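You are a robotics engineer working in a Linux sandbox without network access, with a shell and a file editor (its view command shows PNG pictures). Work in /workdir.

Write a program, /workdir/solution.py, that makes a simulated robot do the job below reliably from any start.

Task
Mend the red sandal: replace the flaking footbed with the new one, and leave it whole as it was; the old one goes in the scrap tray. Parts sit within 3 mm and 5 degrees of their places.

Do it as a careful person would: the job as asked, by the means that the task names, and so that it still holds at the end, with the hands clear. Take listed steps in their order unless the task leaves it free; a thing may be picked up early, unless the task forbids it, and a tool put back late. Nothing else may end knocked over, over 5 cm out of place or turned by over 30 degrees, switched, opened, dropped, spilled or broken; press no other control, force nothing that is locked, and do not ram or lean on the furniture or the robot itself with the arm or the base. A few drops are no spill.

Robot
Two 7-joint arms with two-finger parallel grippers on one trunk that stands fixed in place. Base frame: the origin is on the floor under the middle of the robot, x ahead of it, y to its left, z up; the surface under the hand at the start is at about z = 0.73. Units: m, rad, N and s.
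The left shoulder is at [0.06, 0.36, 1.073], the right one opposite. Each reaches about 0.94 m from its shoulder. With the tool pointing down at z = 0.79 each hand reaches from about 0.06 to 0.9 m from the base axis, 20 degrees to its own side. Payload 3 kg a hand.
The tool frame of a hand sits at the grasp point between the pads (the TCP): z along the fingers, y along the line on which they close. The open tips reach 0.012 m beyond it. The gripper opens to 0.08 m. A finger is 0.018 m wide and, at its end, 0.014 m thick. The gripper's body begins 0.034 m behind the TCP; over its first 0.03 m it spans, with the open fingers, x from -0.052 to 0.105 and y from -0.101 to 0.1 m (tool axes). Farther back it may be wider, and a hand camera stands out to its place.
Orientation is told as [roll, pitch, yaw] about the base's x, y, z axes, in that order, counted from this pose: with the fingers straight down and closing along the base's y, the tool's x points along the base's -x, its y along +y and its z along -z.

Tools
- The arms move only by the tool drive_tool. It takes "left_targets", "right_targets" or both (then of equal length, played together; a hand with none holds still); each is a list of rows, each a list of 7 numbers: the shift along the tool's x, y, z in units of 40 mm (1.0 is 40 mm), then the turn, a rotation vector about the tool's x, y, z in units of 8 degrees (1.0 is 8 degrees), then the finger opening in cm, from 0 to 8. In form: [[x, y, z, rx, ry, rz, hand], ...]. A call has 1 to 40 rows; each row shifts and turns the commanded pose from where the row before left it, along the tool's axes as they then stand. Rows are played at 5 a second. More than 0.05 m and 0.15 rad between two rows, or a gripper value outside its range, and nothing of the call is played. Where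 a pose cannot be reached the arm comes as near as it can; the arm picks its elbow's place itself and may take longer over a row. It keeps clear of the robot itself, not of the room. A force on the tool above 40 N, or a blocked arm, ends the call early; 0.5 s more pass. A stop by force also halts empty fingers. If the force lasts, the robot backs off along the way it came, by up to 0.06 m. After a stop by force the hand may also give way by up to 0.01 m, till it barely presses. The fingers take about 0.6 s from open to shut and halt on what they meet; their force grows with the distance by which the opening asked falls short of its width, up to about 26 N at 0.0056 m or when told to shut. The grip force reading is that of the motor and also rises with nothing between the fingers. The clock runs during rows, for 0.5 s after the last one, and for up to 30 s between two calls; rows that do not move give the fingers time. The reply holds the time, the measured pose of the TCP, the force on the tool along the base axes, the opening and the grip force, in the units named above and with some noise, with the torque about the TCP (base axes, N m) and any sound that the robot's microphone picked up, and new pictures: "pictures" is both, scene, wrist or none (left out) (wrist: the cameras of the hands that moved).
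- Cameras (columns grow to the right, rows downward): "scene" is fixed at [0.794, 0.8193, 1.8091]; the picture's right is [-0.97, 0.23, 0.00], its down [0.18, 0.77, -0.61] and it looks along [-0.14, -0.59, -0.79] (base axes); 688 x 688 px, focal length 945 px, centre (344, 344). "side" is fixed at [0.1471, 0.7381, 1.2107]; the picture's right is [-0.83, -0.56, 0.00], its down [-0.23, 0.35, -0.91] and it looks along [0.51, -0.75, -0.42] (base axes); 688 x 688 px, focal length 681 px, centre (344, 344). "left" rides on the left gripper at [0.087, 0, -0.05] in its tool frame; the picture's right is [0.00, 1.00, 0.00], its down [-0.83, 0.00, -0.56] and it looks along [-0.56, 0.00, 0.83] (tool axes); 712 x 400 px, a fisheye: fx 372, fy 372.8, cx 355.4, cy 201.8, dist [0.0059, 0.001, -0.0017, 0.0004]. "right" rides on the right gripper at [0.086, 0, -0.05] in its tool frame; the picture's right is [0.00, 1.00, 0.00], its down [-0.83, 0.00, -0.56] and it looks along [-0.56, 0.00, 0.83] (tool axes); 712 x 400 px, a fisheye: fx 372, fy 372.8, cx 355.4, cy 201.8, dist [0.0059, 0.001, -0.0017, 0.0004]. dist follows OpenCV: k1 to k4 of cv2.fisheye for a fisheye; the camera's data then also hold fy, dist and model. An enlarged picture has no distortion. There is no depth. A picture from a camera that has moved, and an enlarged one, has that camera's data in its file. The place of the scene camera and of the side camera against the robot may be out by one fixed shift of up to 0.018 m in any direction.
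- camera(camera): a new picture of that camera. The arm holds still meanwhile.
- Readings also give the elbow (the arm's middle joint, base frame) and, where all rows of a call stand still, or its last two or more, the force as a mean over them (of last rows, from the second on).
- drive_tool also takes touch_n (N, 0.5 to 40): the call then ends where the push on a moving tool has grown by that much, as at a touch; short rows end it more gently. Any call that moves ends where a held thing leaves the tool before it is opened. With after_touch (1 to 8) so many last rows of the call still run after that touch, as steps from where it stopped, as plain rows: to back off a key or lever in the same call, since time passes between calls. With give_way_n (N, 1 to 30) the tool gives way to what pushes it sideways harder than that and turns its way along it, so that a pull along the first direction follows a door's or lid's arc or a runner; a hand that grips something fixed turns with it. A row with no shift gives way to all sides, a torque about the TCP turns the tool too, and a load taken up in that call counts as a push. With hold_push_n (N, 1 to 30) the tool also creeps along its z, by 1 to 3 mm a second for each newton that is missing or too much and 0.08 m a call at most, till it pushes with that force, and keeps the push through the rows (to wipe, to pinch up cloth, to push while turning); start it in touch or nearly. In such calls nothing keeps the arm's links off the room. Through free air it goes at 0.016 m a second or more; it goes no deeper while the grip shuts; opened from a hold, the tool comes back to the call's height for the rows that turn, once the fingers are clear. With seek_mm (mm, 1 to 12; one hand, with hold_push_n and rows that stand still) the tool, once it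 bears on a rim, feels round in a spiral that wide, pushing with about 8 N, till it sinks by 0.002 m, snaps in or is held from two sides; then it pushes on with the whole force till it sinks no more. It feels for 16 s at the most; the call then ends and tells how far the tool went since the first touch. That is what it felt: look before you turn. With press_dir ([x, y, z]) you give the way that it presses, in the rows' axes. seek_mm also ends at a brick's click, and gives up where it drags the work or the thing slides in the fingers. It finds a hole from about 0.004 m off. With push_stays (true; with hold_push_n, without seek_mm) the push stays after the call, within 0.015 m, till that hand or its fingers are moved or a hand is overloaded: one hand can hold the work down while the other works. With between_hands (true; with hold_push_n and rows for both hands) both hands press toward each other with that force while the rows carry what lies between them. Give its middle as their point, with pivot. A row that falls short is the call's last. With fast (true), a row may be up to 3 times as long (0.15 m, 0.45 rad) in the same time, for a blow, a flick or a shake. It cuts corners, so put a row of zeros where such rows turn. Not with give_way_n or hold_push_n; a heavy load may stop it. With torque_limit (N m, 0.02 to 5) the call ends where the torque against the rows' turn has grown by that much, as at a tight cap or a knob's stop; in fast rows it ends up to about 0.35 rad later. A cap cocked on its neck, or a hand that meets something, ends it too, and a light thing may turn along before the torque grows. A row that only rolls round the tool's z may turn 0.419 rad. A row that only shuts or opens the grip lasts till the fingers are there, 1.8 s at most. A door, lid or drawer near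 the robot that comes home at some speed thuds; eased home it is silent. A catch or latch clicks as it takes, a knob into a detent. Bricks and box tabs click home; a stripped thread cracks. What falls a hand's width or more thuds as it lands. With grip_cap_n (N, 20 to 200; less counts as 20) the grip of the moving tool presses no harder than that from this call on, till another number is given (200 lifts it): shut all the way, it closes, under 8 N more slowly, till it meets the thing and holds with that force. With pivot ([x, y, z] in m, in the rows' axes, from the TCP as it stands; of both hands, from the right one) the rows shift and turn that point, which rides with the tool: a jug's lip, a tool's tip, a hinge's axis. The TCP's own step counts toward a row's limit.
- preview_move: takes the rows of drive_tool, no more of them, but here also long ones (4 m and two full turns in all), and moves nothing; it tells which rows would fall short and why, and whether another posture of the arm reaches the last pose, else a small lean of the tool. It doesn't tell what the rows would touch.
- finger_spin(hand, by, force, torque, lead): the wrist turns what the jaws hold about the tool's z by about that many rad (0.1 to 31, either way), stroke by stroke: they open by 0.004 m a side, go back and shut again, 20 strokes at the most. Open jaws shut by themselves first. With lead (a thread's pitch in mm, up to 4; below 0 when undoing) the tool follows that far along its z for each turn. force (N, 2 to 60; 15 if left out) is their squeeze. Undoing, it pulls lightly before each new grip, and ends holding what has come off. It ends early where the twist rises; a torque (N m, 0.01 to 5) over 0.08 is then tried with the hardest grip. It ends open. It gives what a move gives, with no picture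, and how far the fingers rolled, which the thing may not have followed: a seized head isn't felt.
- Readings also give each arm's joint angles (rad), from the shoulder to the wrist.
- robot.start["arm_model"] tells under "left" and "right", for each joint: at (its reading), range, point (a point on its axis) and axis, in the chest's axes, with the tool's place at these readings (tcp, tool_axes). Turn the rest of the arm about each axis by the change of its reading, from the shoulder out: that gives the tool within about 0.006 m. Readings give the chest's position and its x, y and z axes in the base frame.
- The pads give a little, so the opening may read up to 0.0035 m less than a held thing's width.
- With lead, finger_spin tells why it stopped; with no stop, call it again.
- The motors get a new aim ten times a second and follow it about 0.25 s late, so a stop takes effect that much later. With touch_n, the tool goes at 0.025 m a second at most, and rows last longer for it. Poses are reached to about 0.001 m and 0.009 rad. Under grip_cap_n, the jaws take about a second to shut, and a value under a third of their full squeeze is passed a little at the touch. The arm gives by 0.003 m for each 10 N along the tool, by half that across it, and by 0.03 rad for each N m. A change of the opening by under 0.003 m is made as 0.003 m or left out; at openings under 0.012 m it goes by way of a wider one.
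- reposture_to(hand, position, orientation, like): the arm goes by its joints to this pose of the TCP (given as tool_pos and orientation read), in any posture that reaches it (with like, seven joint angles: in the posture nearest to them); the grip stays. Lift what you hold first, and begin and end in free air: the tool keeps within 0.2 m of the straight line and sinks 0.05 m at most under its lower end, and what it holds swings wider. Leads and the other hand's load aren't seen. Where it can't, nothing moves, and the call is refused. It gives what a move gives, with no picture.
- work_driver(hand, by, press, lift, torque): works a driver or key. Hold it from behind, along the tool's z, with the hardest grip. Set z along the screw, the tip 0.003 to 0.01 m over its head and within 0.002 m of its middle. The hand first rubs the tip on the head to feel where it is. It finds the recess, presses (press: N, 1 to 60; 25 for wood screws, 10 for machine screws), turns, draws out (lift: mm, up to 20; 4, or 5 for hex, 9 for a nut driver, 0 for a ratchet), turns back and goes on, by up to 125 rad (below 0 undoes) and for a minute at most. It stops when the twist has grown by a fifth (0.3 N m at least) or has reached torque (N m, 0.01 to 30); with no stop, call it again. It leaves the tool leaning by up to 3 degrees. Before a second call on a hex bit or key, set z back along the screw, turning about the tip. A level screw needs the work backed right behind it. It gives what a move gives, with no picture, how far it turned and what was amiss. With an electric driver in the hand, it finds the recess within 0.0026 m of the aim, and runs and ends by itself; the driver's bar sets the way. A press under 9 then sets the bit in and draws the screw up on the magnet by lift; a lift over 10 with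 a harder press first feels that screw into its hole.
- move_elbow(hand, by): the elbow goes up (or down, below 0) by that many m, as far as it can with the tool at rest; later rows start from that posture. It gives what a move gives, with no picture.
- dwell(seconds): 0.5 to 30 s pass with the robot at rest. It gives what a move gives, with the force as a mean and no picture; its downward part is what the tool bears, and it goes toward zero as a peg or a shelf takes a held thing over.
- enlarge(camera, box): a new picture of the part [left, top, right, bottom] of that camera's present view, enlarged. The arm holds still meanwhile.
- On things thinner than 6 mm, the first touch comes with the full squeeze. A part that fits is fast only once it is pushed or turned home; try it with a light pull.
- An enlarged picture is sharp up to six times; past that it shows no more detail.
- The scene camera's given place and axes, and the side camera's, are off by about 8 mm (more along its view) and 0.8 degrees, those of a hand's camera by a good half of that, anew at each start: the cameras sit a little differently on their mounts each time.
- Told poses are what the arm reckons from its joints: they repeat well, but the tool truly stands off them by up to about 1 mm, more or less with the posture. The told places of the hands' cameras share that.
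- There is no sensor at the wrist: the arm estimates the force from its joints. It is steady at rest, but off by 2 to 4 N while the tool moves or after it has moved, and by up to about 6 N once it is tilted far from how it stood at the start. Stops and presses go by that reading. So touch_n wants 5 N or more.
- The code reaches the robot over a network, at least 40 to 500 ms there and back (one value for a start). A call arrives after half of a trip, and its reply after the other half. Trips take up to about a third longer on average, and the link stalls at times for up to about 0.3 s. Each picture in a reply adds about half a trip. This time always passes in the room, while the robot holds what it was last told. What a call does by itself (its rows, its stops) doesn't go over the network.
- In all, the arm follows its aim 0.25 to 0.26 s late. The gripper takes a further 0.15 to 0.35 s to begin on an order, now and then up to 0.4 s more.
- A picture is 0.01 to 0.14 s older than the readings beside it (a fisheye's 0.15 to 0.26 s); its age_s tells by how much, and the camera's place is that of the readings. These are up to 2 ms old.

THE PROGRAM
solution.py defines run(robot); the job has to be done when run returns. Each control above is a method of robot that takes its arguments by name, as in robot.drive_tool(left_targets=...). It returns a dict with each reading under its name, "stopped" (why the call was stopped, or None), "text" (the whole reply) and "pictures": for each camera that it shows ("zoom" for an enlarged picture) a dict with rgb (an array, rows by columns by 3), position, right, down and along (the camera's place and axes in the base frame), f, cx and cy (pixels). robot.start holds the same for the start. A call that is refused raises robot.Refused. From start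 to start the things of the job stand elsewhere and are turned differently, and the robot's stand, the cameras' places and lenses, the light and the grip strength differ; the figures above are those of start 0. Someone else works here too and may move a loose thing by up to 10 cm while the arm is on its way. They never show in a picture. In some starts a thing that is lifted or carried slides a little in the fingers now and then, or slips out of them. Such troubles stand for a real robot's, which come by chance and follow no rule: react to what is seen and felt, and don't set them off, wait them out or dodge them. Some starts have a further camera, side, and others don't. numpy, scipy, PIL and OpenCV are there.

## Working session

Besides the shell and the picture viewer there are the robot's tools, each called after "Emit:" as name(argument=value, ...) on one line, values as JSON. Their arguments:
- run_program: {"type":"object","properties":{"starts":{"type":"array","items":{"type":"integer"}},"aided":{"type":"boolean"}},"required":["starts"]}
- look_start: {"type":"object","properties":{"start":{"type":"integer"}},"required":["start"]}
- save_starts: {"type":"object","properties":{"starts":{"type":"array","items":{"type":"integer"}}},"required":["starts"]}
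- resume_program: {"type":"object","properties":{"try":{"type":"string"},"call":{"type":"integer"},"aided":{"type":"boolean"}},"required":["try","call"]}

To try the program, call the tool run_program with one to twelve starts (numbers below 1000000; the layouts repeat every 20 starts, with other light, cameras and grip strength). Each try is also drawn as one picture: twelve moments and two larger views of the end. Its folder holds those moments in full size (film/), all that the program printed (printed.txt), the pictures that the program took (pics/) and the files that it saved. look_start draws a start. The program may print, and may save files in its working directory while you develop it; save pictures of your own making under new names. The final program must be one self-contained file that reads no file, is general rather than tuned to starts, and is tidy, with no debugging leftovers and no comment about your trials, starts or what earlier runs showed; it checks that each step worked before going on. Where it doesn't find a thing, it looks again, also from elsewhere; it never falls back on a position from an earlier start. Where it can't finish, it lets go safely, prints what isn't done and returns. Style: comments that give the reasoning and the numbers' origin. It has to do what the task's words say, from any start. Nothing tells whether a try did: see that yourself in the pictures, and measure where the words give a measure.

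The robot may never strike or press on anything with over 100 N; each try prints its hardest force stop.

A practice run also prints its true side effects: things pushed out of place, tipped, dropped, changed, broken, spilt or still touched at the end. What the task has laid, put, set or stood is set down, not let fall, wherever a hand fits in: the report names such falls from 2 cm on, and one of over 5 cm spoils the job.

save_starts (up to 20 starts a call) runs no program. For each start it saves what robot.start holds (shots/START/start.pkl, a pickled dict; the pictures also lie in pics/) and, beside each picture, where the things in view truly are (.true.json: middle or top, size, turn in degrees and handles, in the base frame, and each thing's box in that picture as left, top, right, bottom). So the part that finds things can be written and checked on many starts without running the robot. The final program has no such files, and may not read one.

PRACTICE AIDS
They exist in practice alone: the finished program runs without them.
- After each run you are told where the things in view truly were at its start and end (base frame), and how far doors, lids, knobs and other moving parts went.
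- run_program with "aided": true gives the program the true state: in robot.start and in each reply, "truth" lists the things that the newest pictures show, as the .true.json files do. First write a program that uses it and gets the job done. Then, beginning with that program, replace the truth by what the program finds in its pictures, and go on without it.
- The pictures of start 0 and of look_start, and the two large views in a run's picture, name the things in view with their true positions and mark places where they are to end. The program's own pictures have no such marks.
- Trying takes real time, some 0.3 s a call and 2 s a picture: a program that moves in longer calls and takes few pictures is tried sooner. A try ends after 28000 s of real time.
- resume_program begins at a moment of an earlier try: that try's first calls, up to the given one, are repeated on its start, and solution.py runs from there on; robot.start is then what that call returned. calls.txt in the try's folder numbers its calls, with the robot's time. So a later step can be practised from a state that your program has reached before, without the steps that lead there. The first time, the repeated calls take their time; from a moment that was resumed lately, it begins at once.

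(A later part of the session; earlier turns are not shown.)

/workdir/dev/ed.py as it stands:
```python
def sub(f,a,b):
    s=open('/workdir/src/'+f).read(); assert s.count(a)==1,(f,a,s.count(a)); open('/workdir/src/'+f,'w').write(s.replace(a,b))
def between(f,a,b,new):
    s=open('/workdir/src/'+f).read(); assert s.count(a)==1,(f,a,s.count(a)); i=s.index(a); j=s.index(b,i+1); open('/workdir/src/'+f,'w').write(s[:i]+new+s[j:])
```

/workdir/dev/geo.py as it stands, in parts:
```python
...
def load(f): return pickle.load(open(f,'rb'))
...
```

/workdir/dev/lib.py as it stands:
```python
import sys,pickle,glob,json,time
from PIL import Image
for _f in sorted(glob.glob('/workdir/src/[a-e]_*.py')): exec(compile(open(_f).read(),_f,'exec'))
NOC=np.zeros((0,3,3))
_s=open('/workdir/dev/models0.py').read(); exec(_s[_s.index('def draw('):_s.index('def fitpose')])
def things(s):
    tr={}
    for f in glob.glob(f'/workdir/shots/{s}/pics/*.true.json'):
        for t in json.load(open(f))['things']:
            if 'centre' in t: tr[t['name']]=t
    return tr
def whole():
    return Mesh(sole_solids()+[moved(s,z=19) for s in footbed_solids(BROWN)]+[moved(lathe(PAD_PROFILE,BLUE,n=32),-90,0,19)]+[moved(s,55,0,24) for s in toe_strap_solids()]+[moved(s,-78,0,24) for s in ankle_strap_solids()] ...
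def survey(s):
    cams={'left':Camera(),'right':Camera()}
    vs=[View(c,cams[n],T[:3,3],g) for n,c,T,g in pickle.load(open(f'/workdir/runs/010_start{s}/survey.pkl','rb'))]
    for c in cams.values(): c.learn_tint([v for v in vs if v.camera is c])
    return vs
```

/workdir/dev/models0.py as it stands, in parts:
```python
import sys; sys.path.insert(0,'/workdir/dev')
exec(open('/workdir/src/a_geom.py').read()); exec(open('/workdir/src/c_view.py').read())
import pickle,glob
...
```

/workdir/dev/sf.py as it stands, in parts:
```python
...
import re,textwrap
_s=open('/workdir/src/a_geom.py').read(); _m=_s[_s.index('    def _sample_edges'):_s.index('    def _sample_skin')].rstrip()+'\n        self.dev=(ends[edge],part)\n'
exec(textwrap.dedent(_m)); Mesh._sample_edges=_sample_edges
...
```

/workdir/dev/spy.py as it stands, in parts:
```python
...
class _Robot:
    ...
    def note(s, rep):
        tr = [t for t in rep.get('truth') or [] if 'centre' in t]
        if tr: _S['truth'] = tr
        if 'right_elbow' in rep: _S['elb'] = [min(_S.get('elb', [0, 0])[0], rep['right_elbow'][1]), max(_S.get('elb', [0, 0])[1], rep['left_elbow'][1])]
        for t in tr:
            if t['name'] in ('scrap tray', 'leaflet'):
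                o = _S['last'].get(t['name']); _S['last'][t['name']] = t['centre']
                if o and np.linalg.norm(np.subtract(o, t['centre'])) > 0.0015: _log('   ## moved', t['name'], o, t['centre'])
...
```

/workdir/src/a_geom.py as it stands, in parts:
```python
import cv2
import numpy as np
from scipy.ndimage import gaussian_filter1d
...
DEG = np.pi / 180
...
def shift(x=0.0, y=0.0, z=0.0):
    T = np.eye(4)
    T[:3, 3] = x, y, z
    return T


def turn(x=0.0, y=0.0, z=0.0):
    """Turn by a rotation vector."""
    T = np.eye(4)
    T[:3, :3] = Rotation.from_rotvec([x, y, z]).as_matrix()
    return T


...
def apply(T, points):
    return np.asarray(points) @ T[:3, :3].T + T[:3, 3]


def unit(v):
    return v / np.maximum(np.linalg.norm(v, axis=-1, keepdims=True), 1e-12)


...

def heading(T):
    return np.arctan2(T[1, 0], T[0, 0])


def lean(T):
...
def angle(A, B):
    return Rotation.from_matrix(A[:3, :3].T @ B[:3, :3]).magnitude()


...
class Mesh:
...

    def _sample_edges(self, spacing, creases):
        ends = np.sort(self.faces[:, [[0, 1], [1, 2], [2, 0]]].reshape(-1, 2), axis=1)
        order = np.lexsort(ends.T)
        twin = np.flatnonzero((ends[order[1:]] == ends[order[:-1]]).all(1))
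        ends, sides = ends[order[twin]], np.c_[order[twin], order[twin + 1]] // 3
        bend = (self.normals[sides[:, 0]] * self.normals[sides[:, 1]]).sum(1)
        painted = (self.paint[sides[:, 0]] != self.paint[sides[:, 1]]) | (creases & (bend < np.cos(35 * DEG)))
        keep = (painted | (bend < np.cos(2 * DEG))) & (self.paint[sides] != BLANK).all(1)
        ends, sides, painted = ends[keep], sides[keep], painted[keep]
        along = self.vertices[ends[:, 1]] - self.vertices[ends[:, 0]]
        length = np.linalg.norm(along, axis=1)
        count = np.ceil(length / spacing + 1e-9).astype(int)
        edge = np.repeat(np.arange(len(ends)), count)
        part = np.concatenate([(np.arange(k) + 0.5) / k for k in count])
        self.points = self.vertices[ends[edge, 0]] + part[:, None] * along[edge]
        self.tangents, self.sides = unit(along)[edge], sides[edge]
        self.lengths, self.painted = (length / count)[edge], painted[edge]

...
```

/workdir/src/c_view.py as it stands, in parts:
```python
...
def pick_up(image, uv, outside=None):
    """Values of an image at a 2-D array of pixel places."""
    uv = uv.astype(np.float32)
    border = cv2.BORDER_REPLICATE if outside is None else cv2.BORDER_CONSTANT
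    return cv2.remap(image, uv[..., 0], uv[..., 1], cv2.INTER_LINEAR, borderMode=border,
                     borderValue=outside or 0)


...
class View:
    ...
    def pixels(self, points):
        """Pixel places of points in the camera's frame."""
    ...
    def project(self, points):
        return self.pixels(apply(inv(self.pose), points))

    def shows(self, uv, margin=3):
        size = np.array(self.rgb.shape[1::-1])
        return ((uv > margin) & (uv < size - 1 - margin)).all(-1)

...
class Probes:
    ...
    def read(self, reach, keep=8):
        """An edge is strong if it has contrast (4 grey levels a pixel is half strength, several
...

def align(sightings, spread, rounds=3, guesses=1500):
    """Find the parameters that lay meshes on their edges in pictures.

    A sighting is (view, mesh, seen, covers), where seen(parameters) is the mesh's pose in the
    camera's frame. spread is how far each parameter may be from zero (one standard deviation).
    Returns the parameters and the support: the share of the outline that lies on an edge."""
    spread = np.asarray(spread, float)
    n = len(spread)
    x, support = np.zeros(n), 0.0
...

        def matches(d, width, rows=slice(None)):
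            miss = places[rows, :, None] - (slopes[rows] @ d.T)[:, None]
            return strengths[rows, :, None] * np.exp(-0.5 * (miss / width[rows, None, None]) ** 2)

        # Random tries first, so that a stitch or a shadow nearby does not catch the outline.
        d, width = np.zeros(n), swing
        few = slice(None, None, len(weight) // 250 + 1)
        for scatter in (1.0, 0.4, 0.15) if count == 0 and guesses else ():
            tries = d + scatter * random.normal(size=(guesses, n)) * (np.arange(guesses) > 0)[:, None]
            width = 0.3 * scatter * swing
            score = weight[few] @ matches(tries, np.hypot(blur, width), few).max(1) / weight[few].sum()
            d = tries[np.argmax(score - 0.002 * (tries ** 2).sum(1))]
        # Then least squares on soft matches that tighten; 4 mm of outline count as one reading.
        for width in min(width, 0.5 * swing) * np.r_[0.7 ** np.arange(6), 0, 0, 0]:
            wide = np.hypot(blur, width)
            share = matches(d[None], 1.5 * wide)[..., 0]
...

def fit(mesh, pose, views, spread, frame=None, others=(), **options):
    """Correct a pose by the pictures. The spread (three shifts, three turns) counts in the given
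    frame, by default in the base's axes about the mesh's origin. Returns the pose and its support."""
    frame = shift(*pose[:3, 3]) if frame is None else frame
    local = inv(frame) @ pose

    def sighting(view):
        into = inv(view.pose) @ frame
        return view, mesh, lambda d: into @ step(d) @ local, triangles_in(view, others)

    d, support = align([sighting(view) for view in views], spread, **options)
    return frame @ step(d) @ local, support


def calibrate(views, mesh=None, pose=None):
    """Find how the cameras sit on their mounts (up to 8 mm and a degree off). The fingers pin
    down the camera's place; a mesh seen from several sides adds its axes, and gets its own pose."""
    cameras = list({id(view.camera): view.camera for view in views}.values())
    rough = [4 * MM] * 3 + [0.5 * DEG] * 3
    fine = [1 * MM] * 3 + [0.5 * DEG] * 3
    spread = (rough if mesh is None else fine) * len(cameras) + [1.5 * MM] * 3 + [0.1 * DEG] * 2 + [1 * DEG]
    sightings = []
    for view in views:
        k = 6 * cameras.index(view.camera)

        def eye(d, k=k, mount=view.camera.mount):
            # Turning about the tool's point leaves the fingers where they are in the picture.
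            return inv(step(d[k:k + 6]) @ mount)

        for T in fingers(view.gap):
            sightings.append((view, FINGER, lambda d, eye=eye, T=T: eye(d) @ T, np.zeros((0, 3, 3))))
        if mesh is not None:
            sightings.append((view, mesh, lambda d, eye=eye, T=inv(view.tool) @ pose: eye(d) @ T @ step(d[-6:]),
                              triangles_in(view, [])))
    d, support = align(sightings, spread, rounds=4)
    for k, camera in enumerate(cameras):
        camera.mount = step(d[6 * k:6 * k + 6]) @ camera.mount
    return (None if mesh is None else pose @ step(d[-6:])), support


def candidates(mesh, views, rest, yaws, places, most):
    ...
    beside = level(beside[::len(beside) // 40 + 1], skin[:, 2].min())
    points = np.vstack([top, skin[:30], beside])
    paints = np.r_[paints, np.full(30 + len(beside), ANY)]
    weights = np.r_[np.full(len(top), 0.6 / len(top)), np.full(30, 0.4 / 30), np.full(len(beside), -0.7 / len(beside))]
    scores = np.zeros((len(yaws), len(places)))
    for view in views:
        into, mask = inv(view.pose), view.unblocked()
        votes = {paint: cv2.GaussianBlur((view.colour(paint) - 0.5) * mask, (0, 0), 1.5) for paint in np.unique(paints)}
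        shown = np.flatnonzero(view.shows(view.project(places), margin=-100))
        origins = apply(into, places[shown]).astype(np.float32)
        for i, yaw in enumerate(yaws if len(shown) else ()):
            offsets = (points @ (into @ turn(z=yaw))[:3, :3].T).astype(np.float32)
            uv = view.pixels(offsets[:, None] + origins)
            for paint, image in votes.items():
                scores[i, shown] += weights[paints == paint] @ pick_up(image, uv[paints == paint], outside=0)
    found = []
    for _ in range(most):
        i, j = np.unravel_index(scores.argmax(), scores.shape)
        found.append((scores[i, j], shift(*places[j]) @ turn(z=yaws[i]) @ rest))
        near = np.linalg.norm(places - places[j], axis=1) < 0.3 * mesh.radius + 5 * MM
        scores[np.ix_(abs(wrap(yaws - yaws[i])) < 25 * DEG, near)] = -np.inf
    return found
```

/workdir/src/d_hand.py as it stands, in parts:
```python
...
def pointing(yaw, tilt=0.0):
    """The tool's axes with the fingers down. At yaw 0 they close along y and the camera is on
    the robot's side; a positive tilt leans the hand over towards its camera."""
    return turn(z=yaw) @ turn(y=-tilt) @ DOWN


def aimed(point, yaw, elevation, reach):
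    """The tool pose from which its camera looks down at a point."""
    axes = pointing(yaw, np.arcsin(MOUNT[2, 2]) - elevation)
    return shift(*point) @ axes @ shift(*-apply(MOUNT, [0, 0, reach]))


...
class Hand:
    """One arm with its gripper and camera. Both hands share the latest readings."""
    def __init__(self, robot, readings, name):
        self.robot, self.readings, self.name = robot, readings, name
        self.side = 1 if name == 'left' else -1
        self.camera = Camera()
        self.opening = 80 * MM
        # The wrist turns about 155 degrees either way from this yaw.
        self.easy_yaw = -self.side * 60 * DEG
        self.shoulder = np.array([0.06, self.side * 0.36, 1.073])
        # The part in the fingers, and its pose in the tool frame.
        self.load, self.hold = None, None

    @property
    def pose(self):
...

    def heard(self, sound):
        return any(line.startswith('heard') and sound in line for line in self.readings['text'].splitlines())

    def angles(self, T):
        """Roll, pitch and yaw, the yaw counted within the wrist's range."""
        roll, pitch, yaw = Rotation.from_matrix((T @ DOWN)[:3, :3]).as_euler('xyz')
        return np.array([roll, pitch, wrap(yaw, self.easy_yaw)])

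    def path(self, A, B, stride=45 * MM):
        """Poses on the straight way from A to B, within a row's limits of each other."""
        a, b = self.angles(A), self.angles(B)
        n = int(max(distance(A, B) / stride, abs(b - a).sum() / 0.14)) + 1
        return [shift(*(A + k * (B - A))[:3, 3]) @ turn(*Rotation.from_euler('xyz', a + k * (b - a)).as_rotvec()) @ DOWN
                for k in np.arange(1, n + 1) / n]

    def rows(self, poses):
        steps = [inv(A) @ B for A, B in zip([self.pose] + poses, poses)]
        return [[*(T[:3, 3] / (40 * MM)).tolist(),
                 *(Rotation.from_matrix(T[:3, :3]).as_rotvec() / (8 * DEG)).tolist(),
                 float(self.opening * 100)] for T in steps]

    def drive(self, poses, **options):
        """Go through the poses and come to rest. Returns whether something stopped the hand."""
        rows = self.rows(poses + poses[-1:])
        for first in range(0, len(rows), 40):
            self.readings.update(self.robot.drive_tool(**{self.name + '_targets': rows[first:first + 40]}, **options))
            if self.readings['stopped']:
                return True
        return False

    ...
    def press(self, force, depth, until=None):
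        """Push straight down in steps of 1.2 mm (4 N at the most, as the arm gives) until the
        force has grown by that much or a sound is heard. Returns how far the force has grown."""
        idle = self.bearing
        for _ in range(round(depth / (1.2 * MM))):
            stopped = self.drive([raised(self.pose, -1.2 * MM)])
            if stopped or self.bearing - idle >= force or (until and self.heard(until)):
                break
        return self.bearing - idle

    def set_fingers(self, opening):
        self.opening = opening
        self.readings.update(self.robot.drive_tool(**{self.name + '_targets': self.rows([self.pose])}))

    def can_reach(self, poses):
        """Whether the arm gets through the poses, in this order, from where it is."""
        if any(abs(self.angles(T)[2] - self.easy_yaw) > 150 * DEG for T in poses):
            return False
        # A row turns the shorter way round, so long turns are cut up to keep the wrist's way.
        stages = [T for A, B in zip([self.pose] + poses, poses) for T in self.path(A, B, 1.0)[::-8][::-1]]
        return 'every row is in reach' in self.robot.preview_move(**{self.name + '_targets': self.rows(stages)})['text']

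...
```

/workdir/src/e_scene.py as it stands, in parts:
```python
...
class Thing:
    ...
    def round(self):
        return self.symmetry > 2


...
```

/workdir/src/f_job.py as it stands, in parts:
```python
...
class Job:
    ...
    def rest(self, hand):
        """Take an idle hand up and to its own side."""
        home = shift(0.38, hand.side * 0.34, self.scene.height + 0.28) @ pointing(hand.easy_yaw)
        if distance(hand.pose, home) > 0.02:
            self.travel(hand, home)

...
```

```bash
cd /workdir; head -12 runs/017_start29/printed.txt | cut -c1-200; cat > dev/arm.py <<'E'
exec(open('/workdir/dev/lib.py').read())
from scipy.optimize import least_squares
_st=pickle.load(open('/workdir/shots/0/start.pkl','rb')); AM=_st['arm_model']; CH=np.array([0,0,1.073])
def fk(n,q):
    m=AM[n]; T=shift(*CH); ax=[];pt=[]
    for t,a,p in zip(np.array(q)-m['at'],np.array(m['axis']),np.array(m['point'])):
        ax.append(T[:3,:3]@unit(a)); pt.append(apply(T,p)); T=T@shift(*p)@turn(*unit(a)*t)@shift(*-p)
    E=shift(*m['tcp']); E[:3,:3]=Rotation.from_matrix(np.array(m['tool_axes']).T).as_matrix()
    return T@E,np.array(ax),np.array(pt)
def ik(n,T,j3=0,q0=None):
    def r(q):
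        P=fk(n,q)[0]; return np.r_[(P-T)[:3,3]*5,Rotation.from_matrix(P[:3,:3].T@T[:3,:3]).as_rotvec(),q[2]-j3]
    return least_squares(r,AM[n]['at'] if q0 is None else q0).x
def emu(n,q,poses):
    q=np.array(q,float); out=[]
    for T in poses:
        for _ in range(4):
            P,ax,pt=fk(n,q); J=np.c_[np.cross(ax,P[:3,3]-pt),ax].T
            q=q+np.linalg.pinv(J)@np.r_[(T-P)[:3,3],Rotation.from_matrix(T[:3,:3]@P[:3,:3].T).as_rotvec()]
        out.append(q)
    return out
E
python3 - <<'P'
exec(open('/workdir/dev/arm.py').read())
log,am,ch=pickle.load(open('/workdir/runs/017_start29/log.pkl','rb'))
H=Hand(None,{},'right')
for a,b in zip(log,log[1:]):
    if b[0]!='move': continue
    q=emu('right',a[3],H.path(a[2],b[2]))[-1]; print(np.round(q-b[3],2), np.round(fk('right',q)[2][3]-b[4],3))
for T in [aimed([x,-y,.73],0,e*DEG,.42) for x,y,e in ((0.82,0.18,70),(0.62,0.32,85),(0.40,0.24,85),(0.40,0.24,90),(0.42,0.3,95),(0.40,0.24,100))]+[shift(x,-.34,1.01)@pointing(60*DEG) for x in (.38,.5,.54,.57)]:
    print(np.round(T[:3,3],3),[ (np.round(ik('right',T,j)[[1,5]],2).tolist(),np.round(fk('right',ik('right',T,j))[2][3][:2],3).tolist()) for j in (-.4,0,.4)])
P
```

```text
start [0.539, -0.202, 1.039] [0.0, -0.0, 0.0] [0.223, -0.093, 0.093, 2.264, 0.01, 0.97, 0.311] [0.1101, -0.3411, 1.395] 0.0 []
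move [0.748, -0.18, 1.054] [-0.0, 14.0, 0.0] [0.204, 0.798, 0.066, 0.88, 0.012, 1.703, 0.257] [0.3371, -0.297, 1.2351] 2.1 []
move [0.634, -0.32, 1.064] [0.0, 29.0, 0.0] [0.038, 0.44, 0.024, 1.436, 0.023, 1.777, 0.059] [0.2692, -0.3499, 1.324] 4.3 []
move [0.415, -0.24, 1.063] [0.0, 29.0, 0.0] [0.136, -0.201, 0.115, 2.274, 0.141, 1.566, 0.204] [0.0759, -0.348, 1.3989] 6.5 []
move [0.5, -0.26, 1.0] [-0.0, 0.0, -0.0] [0.105, -0.194, 0.12, 2.484, 0.026, 0.852, 0.211] [0.0791, -0.3479, 1.399] 8.2 []
move [0.5, -0.26, 1.0] [-0.0, 0.0, 60.0] [0.201, -0.192, 0.023, 2.487, 0.002, 0.846, -0.829] [0.08, -0.354, 1.3989] 10.8 []
move [0.5, -0.26, 1.0] [0.0, -0.0, 120.0] [0.297, -0.192, -0.073, 2.484, -0.012, 0.85, -1.862] [0.081, -0.36, 1.3991] 13.4 []
move [0.5, -0.26, 1.0] [-0.0, -0.0, 60.0] [0.199, -0.195, 0.024, 2.489, 0.002, 0.845, -0.822] [0.079, -0.3541, 1.399] 16.1 []
move [0.5, -0.0, 0.9] [0.0, 0.0, 60.0] [0.447, 0.311, 0.239, 2.147, -0.11, 0.696, -0.286] [0.2081, -0.2681, 1.349] 19.2 []
move [0.5, 0.0, 0.9] [0.0, 0.0, -60.0] [0.731, 0.3, -0.045, 2.154, 0.023, 0.682, 1.712] [0.1911, -0.2481, 1.3511] 23.9 []
move [0.5, 0.0, 0.9] [0.0, 0.0, 60.0] [0.433, 0.314, 0.257, 2.142, -0.122, 0.707, -0.276] [0.209, -0.2681, 1.349] 27.9 []
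move [0.5, -0.0, 0.9] [-0.0, 0.0, 180.0] [0.15, 0.351, 0.541, 2.145, -0.274, 0.709, -2.267] [0.2259, -0.292, 1.346] 32.1 []
[ 0.  0. -0. -0.  0.  0. -0.] [-0.     0.    -0.001]
[-0. -0.  0.  0. -0. -0.  0.] [-0. -0. -0.]
[ 0.  0. -0.  0.  0. -0.  0.] [ 0. -0.  0.]
[-0.  0.  0. -0.  0.  0. -0.] [-0. -0. -0.]
[ 0. -0. -0. -0. -0.  0. -0.] [-0. -0.  0.]
[ 0.  0. -0.  0. -0. -0.  0.] [ 0.  0. -0.]
[-0. -0.  0. -0.  0. -0. -0.] [-0.  0. -0.]
[ 0.  0. -0. -0.  0.  0.  0.] [-0.     0.001  0.   ]
[ 0.01 -0.   -0.01  0.    0.   -0.   -0.  ] [-0.001  0.001 -0.   ]
[ 0.01 -0.   -0.01  0.    0.   -0.   -0.  ] [-0.001  0.     0.   ]
[-0.03  0.01  0.03 -0.   -0.02  0.    0.01] [ 0.003 -0.003 -0.001]
[ 0.01 -0.   -0.01 -0.    0.   -0.   -0.  ] [-0.001  0.    -0.   ]
[-0.01  0.    0.    0.   -0.   -0.   -0.  ] [ 0.    -0.001 -0.001]
[-0.01 -0.    0.01  0.    0.01  0.   -0.  ] [-0.     0.001 -0.   ]
[-0.02  0.01  0.02 -0.   -0.02  0.    0.01] [ 0.002 -0.003 -0.001]
[-0.01  0.    0.01 -0.   -0.01 -0.    0.  ] [ 0.    -0.001 -0.   ]
[ 0.  0.  0. -0.  0.  0.  0.] [ 0.    -0.    -0.001]
[ 0.748 -0.18   1.055] [([0.84, 1.74], [0.332, -0.269]), ([0.8, 1.71], [0.337, -0.293]), ([0.83, 1.72], [0.344, -0.317])]
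[ 0.634 -0.32   1.063] [([0.47, 1.78], [0.268, -0.314]), ([0.44, 1.77], [0.269, -0.348]), ([0.47, 1.78], [0.272, -0.382])]
[ 0.414 -0.24   1.063] [([-0.22, 1.55], [0.085, -0.381]), ([-0.2, 1.56], [0.077, -0.355]), ([-0.22, 1.57], [0.071, -0.329])]
[ 0.443 -0.24   1.06 ] [([-0.06, 1.65], [0.125, -0.352]), ([-0.06, 1.65], [0.123, -0.345]), ([-0.06, 1.65], [0.121, -0.338])]
[ 0.492 -0.3    1.055] [([0.13, 1.77], [0.178, -0.334]), ([0.12, 1.77], [0.179, -0.348]), ([0.13, 1.76], [0.181, -0.361])]
[ 0.5   -0.24   1.047] [([0.26, 1.86], [0.207, -0.305]), ([0.24, 1.85], [0.211, -0.33]), ([0.25, 1.84], [0.216, -0.354])]
[ 0.38 -0.34  1.01] [([-0.7, 0.99], [-0.058, -0.452]), ([-0.66, 0.95], [-0.067, -0.368]), ([-0.7, 0.99], [-0.069, -0.284])]
[ 0.5  -0.34  1.01] [([-0.26, 0.88], [0.067, -0.392]), ([-0.24, 0.88], [0.065, -0.36]), ([-0.26, 0.88], [0.064, -0.327])]
[ 0.54 -0.34  1.01] [([-0.13, 0.89], [0.104, -0.375]), ([-0.12, 0.88], [0.103, -0.358]), ([-0.13, 0.89], [0.103, -0.342])]
[ 0.57 -0.34  1.01] [([-0.04, 0.9], [0.131, -0.362]), ([-0.04, 0.9], [0.131, -0.357]), ([-0.04, 0.9], [0.131, -0.352])]
```

```bash
cd /workdir; cp -r src /tmp/src_014; cat > /tmp/ed1.py <<'E'
import sys; sys.path.insert(0,'/workdir/dev')
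from ed import *
sub('a_geom.py','''def heading(T):
    return np.arctan2(T[1, 0], T[0, 0])
''','''def heading(T):
    """The yaw, taken from the y axis, which stays level when a part topples."""
    return np.arctan2(-T[0, 1], T[1, 1])
''')
sub('a_geom.py','''    def _sample_edges(self, spacing, creases):''','''    def toppled(self, pitch):
        """The pose in which it rests on z = 0, turned by an angle about its y axis."""
        T = turn(y=pitch)
        return shift(self.centre[0] - apply(T, self.centre)[0], 0, -apply(T, self.vertices)[:, 2].min()) @ T

    def _sample_edges(self, spacing, creases):''')
# ---- views
sub('c_view.py','''def calibrate(views, mesh=None, pose=None):''','''def fit_tightest(mesh, pose, views, spreads, frame=None, others=()):
    """Fit with ever wider spreads. More freedom always gains a little support, up to a tenth,
    so a wider fit is believed only if the tighter one has less than 85 % of its support."""
    best = pose, 0.0
    for spread in spreads:
        wider = fit(mesh, pose, views, spread, frame, others)
        best = wider if best[1] < 0.85 * wider[1] else best
    return best


def calibrate(views, mesh=None, pose=None):''')
sub('c_view.py','''def fit(mesh, pose, views, spread, frame=None, others=(), **options):''','''def fit(mesh, pose, views, spread, frame=None, others=()):''')
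sub('c_view.py','''for view in views], spread, **options)''','''for view in views], spread)''')
sub('c_view.py','''def align(sightings, spread, rounds=3, guesses=1500):''','''def align(sightings, spread, rounds=3, guesses=1500):''')
sub('c_view.py','''if count == 0 and guesses else ():''','''if count == 0 else ():''')
between('c_view.py','''        shown = np.flatnonzero(view.shows(view.project(places), margin=-100))''','''    found = []''','''        shown = np.flatnonzero(view.shows(view.project(places), margin=-0.15 * mask.shape[1]))
        for first in range(0, len(shown), 5000):
            some = shown[first:first + 5000]
            origins = apply(into, places[some]).astype(np.float32)
            for i, yaw in enumerate(yaws):
                offsets = (points @ (into @ turn(z=yaw))[:3, :3].T).astype(np.float32)
                uv = view.pixels(offsets[:, None] + origins)
                for paint, image in votes.items():
                    scores[i, some] += weights[paints == paint] @ pick_up(image, uv[paints == paint], outside=0)
''')
# ---- hand
sub('d_hand.py','''        self.shoulder = np.array([0.06, self.side * 0.36, 1.073])
''','')
sub('d_hand.py','''        self.load, self.hold = None, None
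''','''        self.load, self.hold = None, None
        self.sounds = ''
''')
between('d_hand.py','''    def heard(self, sound):''','''    def angles(self, T):''','''    def note(self, reply):
        self.readings.update(reply)
        self.sounds += ''.join(line for line in reply['text'].splitlines() if line.startswith('heard'))

''')
sub('d_hand.py','''self.readings.update(self.robot.drive_tool(**{self.name + '_targets': rows[first:first + 40]}, **options))''','''self.note(self.robot.drive_tool(**{self.name + '_targets': rows[first:first + 40]}, **options))''')
sub('d_hand.py','''self.readings.update(self.robot.drive_tool(**{self.name + '_targets': self.rows([self.pose])}))''','''self.note(self.robot.drive_tool(**{self.name + '_targets': self.rows([self.pose])}))''')
sub('d_hand.py','''(until and self.heard(until))''','''(until and until in self.sounds)''')
sub('d_hand.py','''    def can_reach(self, poses):''','''    def swing_elbow(self, roll=0.0):
        """Set the upper arm's roll with the tool at rest. At 0 the elbow is at its highest, at
        0.5 rad some 6 cm further out. Left to itself it drifts outwards, where a wall may be."""
        model = self.robot.start['arm_model'][self.name]
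        joints = np.array(self.readings[self.name + '_joint angles'])
        T, twists = np.eye(4), []
        for turned, axis, point in zip(joints - model['at'], np.array(model['axis']), np.array(model['point'])):
            twists.append(np.r_[T[:3, :3] @ axis, np.cross(apply(T, point), T[:3, :3] @ axis)])
            T = T @ shift(*point) @ turn(*axis * turned) @ shift(*-point)
        # Seven joints have one motion that leaves the tool alone. Up to 0.8 rad of it at a
        # time keep the tool within 15 mm of its place on the way.
        idle = np.linalg.svd(np.transpose(twists))[2][-1]
        like = joints + idle * np.clip((roll - joints[2]) / idle[2], -0.8, 0.8)
        low, high = np.transpose(model['range'])
        if abs(roll - joints[2]) > 0.2 and ((like > low + 0.1) & (like < high - 0.1)).all():
            with suppress(self.robot.Refused):
                self.note(self.robot.reposture_to(hand=self.name, position=self.readings[self.name + '_tool_pos'],
                                                  orientation=self.readings[self.name + '_orientation'], like=like.tolist()))

    def can_reach(self, poses):''')
sub('a_geom.py','''import cv2
''','''from contextlib import suppress
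from itertools import islice

import cv2
''')
E
python3 /tmp/ed1.py; python3 - <<'P'
exec(open('/workdir/dev/arm.py').read())
P=lambda x,y,z,yaw,t=0: shift(x,y,z)@pointing(yaw*DEG,t*DEG)
for T,j0,j1 in [(P(.555,-.085,.84,90,18),0.,.5),(P(.555,-.085,.84,90,18),0.2,.5),(P(.555,-.085,.84,90,18),-0.2,.5),(P(.44,-.075,.84,90,18),0.,.5),(P(.65,-.075,.84,90,18),0.,.5),(P(.57,-.34,1.01,60),.6,0),(P(.5,0,.84,0),.6,0),(P(.7,-.2,.82,0),.6,0),(P(.33,-.1,.82,60),.6,0),(P(.8,-.1,.82,60),.4,0)]:
    q=ik('right',T,j0); E,ax,pt=fk('right',q); idle=np.linalg.svd(np.c_[ax,np.cross(pt,ax)].T)[2][-1]
    for cap in (0.8,1.2):
        like=q+idle*np.clip((j1-q[2])/idle[2],-cap,cap)
        def r(x):
            Q=fk('right',x)[0]; return np.r_[(Q-T)[:3,3]*500,100*Rotation.from_matrix(Q[:3,:3].T@T[:3,:3]).as_rotvec(),x-like]
        q2=least_squares(r,like).x; M=fk('right',(q+q2)/2)[0]
        print(np.round(T[:3,3],2),j0,cap,'need %.2f'%((j1-q[2])/idle[2]),'j3 %.2f'%q2[2],'elbow',np.round(pt[3][1],3),np.round(fk('right',q2)[2][3][1],3),'dev',np.round((M-T)[:3,3]*1000),'%.1f'%(angle(M,T)/DEG))
P
```

```text
[ 0.56 -0.08  0.84] 0.0 0.8 need 0.83 j3 0.43 elbow -0.265 -0.318 dev [-2. -3. -6.] 1.1
[ 0.56 -0.08  0.84] 0.0 1.2 need 0.83 j3 0.45 elbow -0.265 -0.319 dev [-2. -3. -7.] 1.1
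[ 0.56 -0.08  0.84] 0.2 0.8 need 0.53 j3 0.47 elbow -0.288 -0.323 dev [-1. -1. -3.] 0.5
[ 0.56 -0.08  0.84] 0.2 1.2 need 0.53 j3 0.47 elbow -0.288 -0.323 dev [-1. -1. -3.] 0.5
[ 0.56 -0.08  0.84] -0.2 0.8 need 1.12 j3 0.27 elbow -0.244 -0.296 dev [-2. -3. -7.] 1.1
[ 0.56 -0.08  0.84] -0.2 1.2 need 1.12 j3 0.42 elbow -0.244 -0.316 dev [ -4.  -6. -13.] 2.0
[ 0.44 -0.08  0.84] 0.0 0.8 need -0.76 j3 0.47 elbow -0.266 -0.297 dev [-1. -2. -4.] 0.6
[ 0.44 -0.08  0.84] 0.0 1.2 need -0.76 j3 0.47 elbow -0.266 -0.297 dev [-1. -2. -4.] 0.6
[ 0.65 -0.08  0.84] 0.0 0.8 need 0.86 j3 0.42 elbow -0.261 -0.324 dev [-3. -2. -9.] 1.3
[ 0.65 -0.08  0.84] 0.0 1.2 need 0.86 j3 0.45 elbow -0.261 -0.328 dev [ -4.  -3. -10.] 1.5
[ 0.57 -0.34  1.01] 0.6 0.8 need -0.85 j3 0.04 elbow -0.349 -0.357 dev [0. 0. 1.] 0.1
[ 0.57 -0.34  1.01] 0.6 1.2 need -0.85 j3 -0.00 elbow -0.349 -0.357 dev [0. 0. 1.] 0.1
[0.5  0.   0.84] 0.6 0.8 need 1.11 j3 0.15 elbow -0.298 -0.246 dev [-4. -1. -8.] 1.2
[0.5  0.   0.84] 0.6 1.2 need 1.11 j3 -0.02 elbow -0.298 -0.229 dev [ -7.  -3. -14.] 2.2
[ 0.7  -0.2   0.82] 0.6 0.8 need -1.11 j3 0.17 elbow -0.394 -0.322 dev [ -6.   2. -11.] 1.6
[ 0.7  -0.2   0.82] 0.6 1.2 need -1.11 j3 0.01 elbow -0.394 -0.298 dev [-11.   2. -19.] 2.8
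[ 0.33 -0.1   0.82] 0.6 0.8 need -1.02 j3 0.11 elbow -0.303 -0.285 dev [-1. -1. -2.] 0.4
[ 0.33 -0.1   0.82] 0.6 1.2 need -1.02 j3 -0.03 elbow -0.303 -0.28 dev [-1. -1. -3.] 0.5
[ 0.8  -0.1   0.82] 0.4 0.8 need -0.63 j3 0.00 elbow -0.288 -0.254 dev [-4.  1. -7.] 1.0
[ 0.8  -0.1   0.82] 0.4 1.2 need -0.63 j3 0.00 elbow -0.288 -0.254 dev [-4.  1. -7.] 1.0
```

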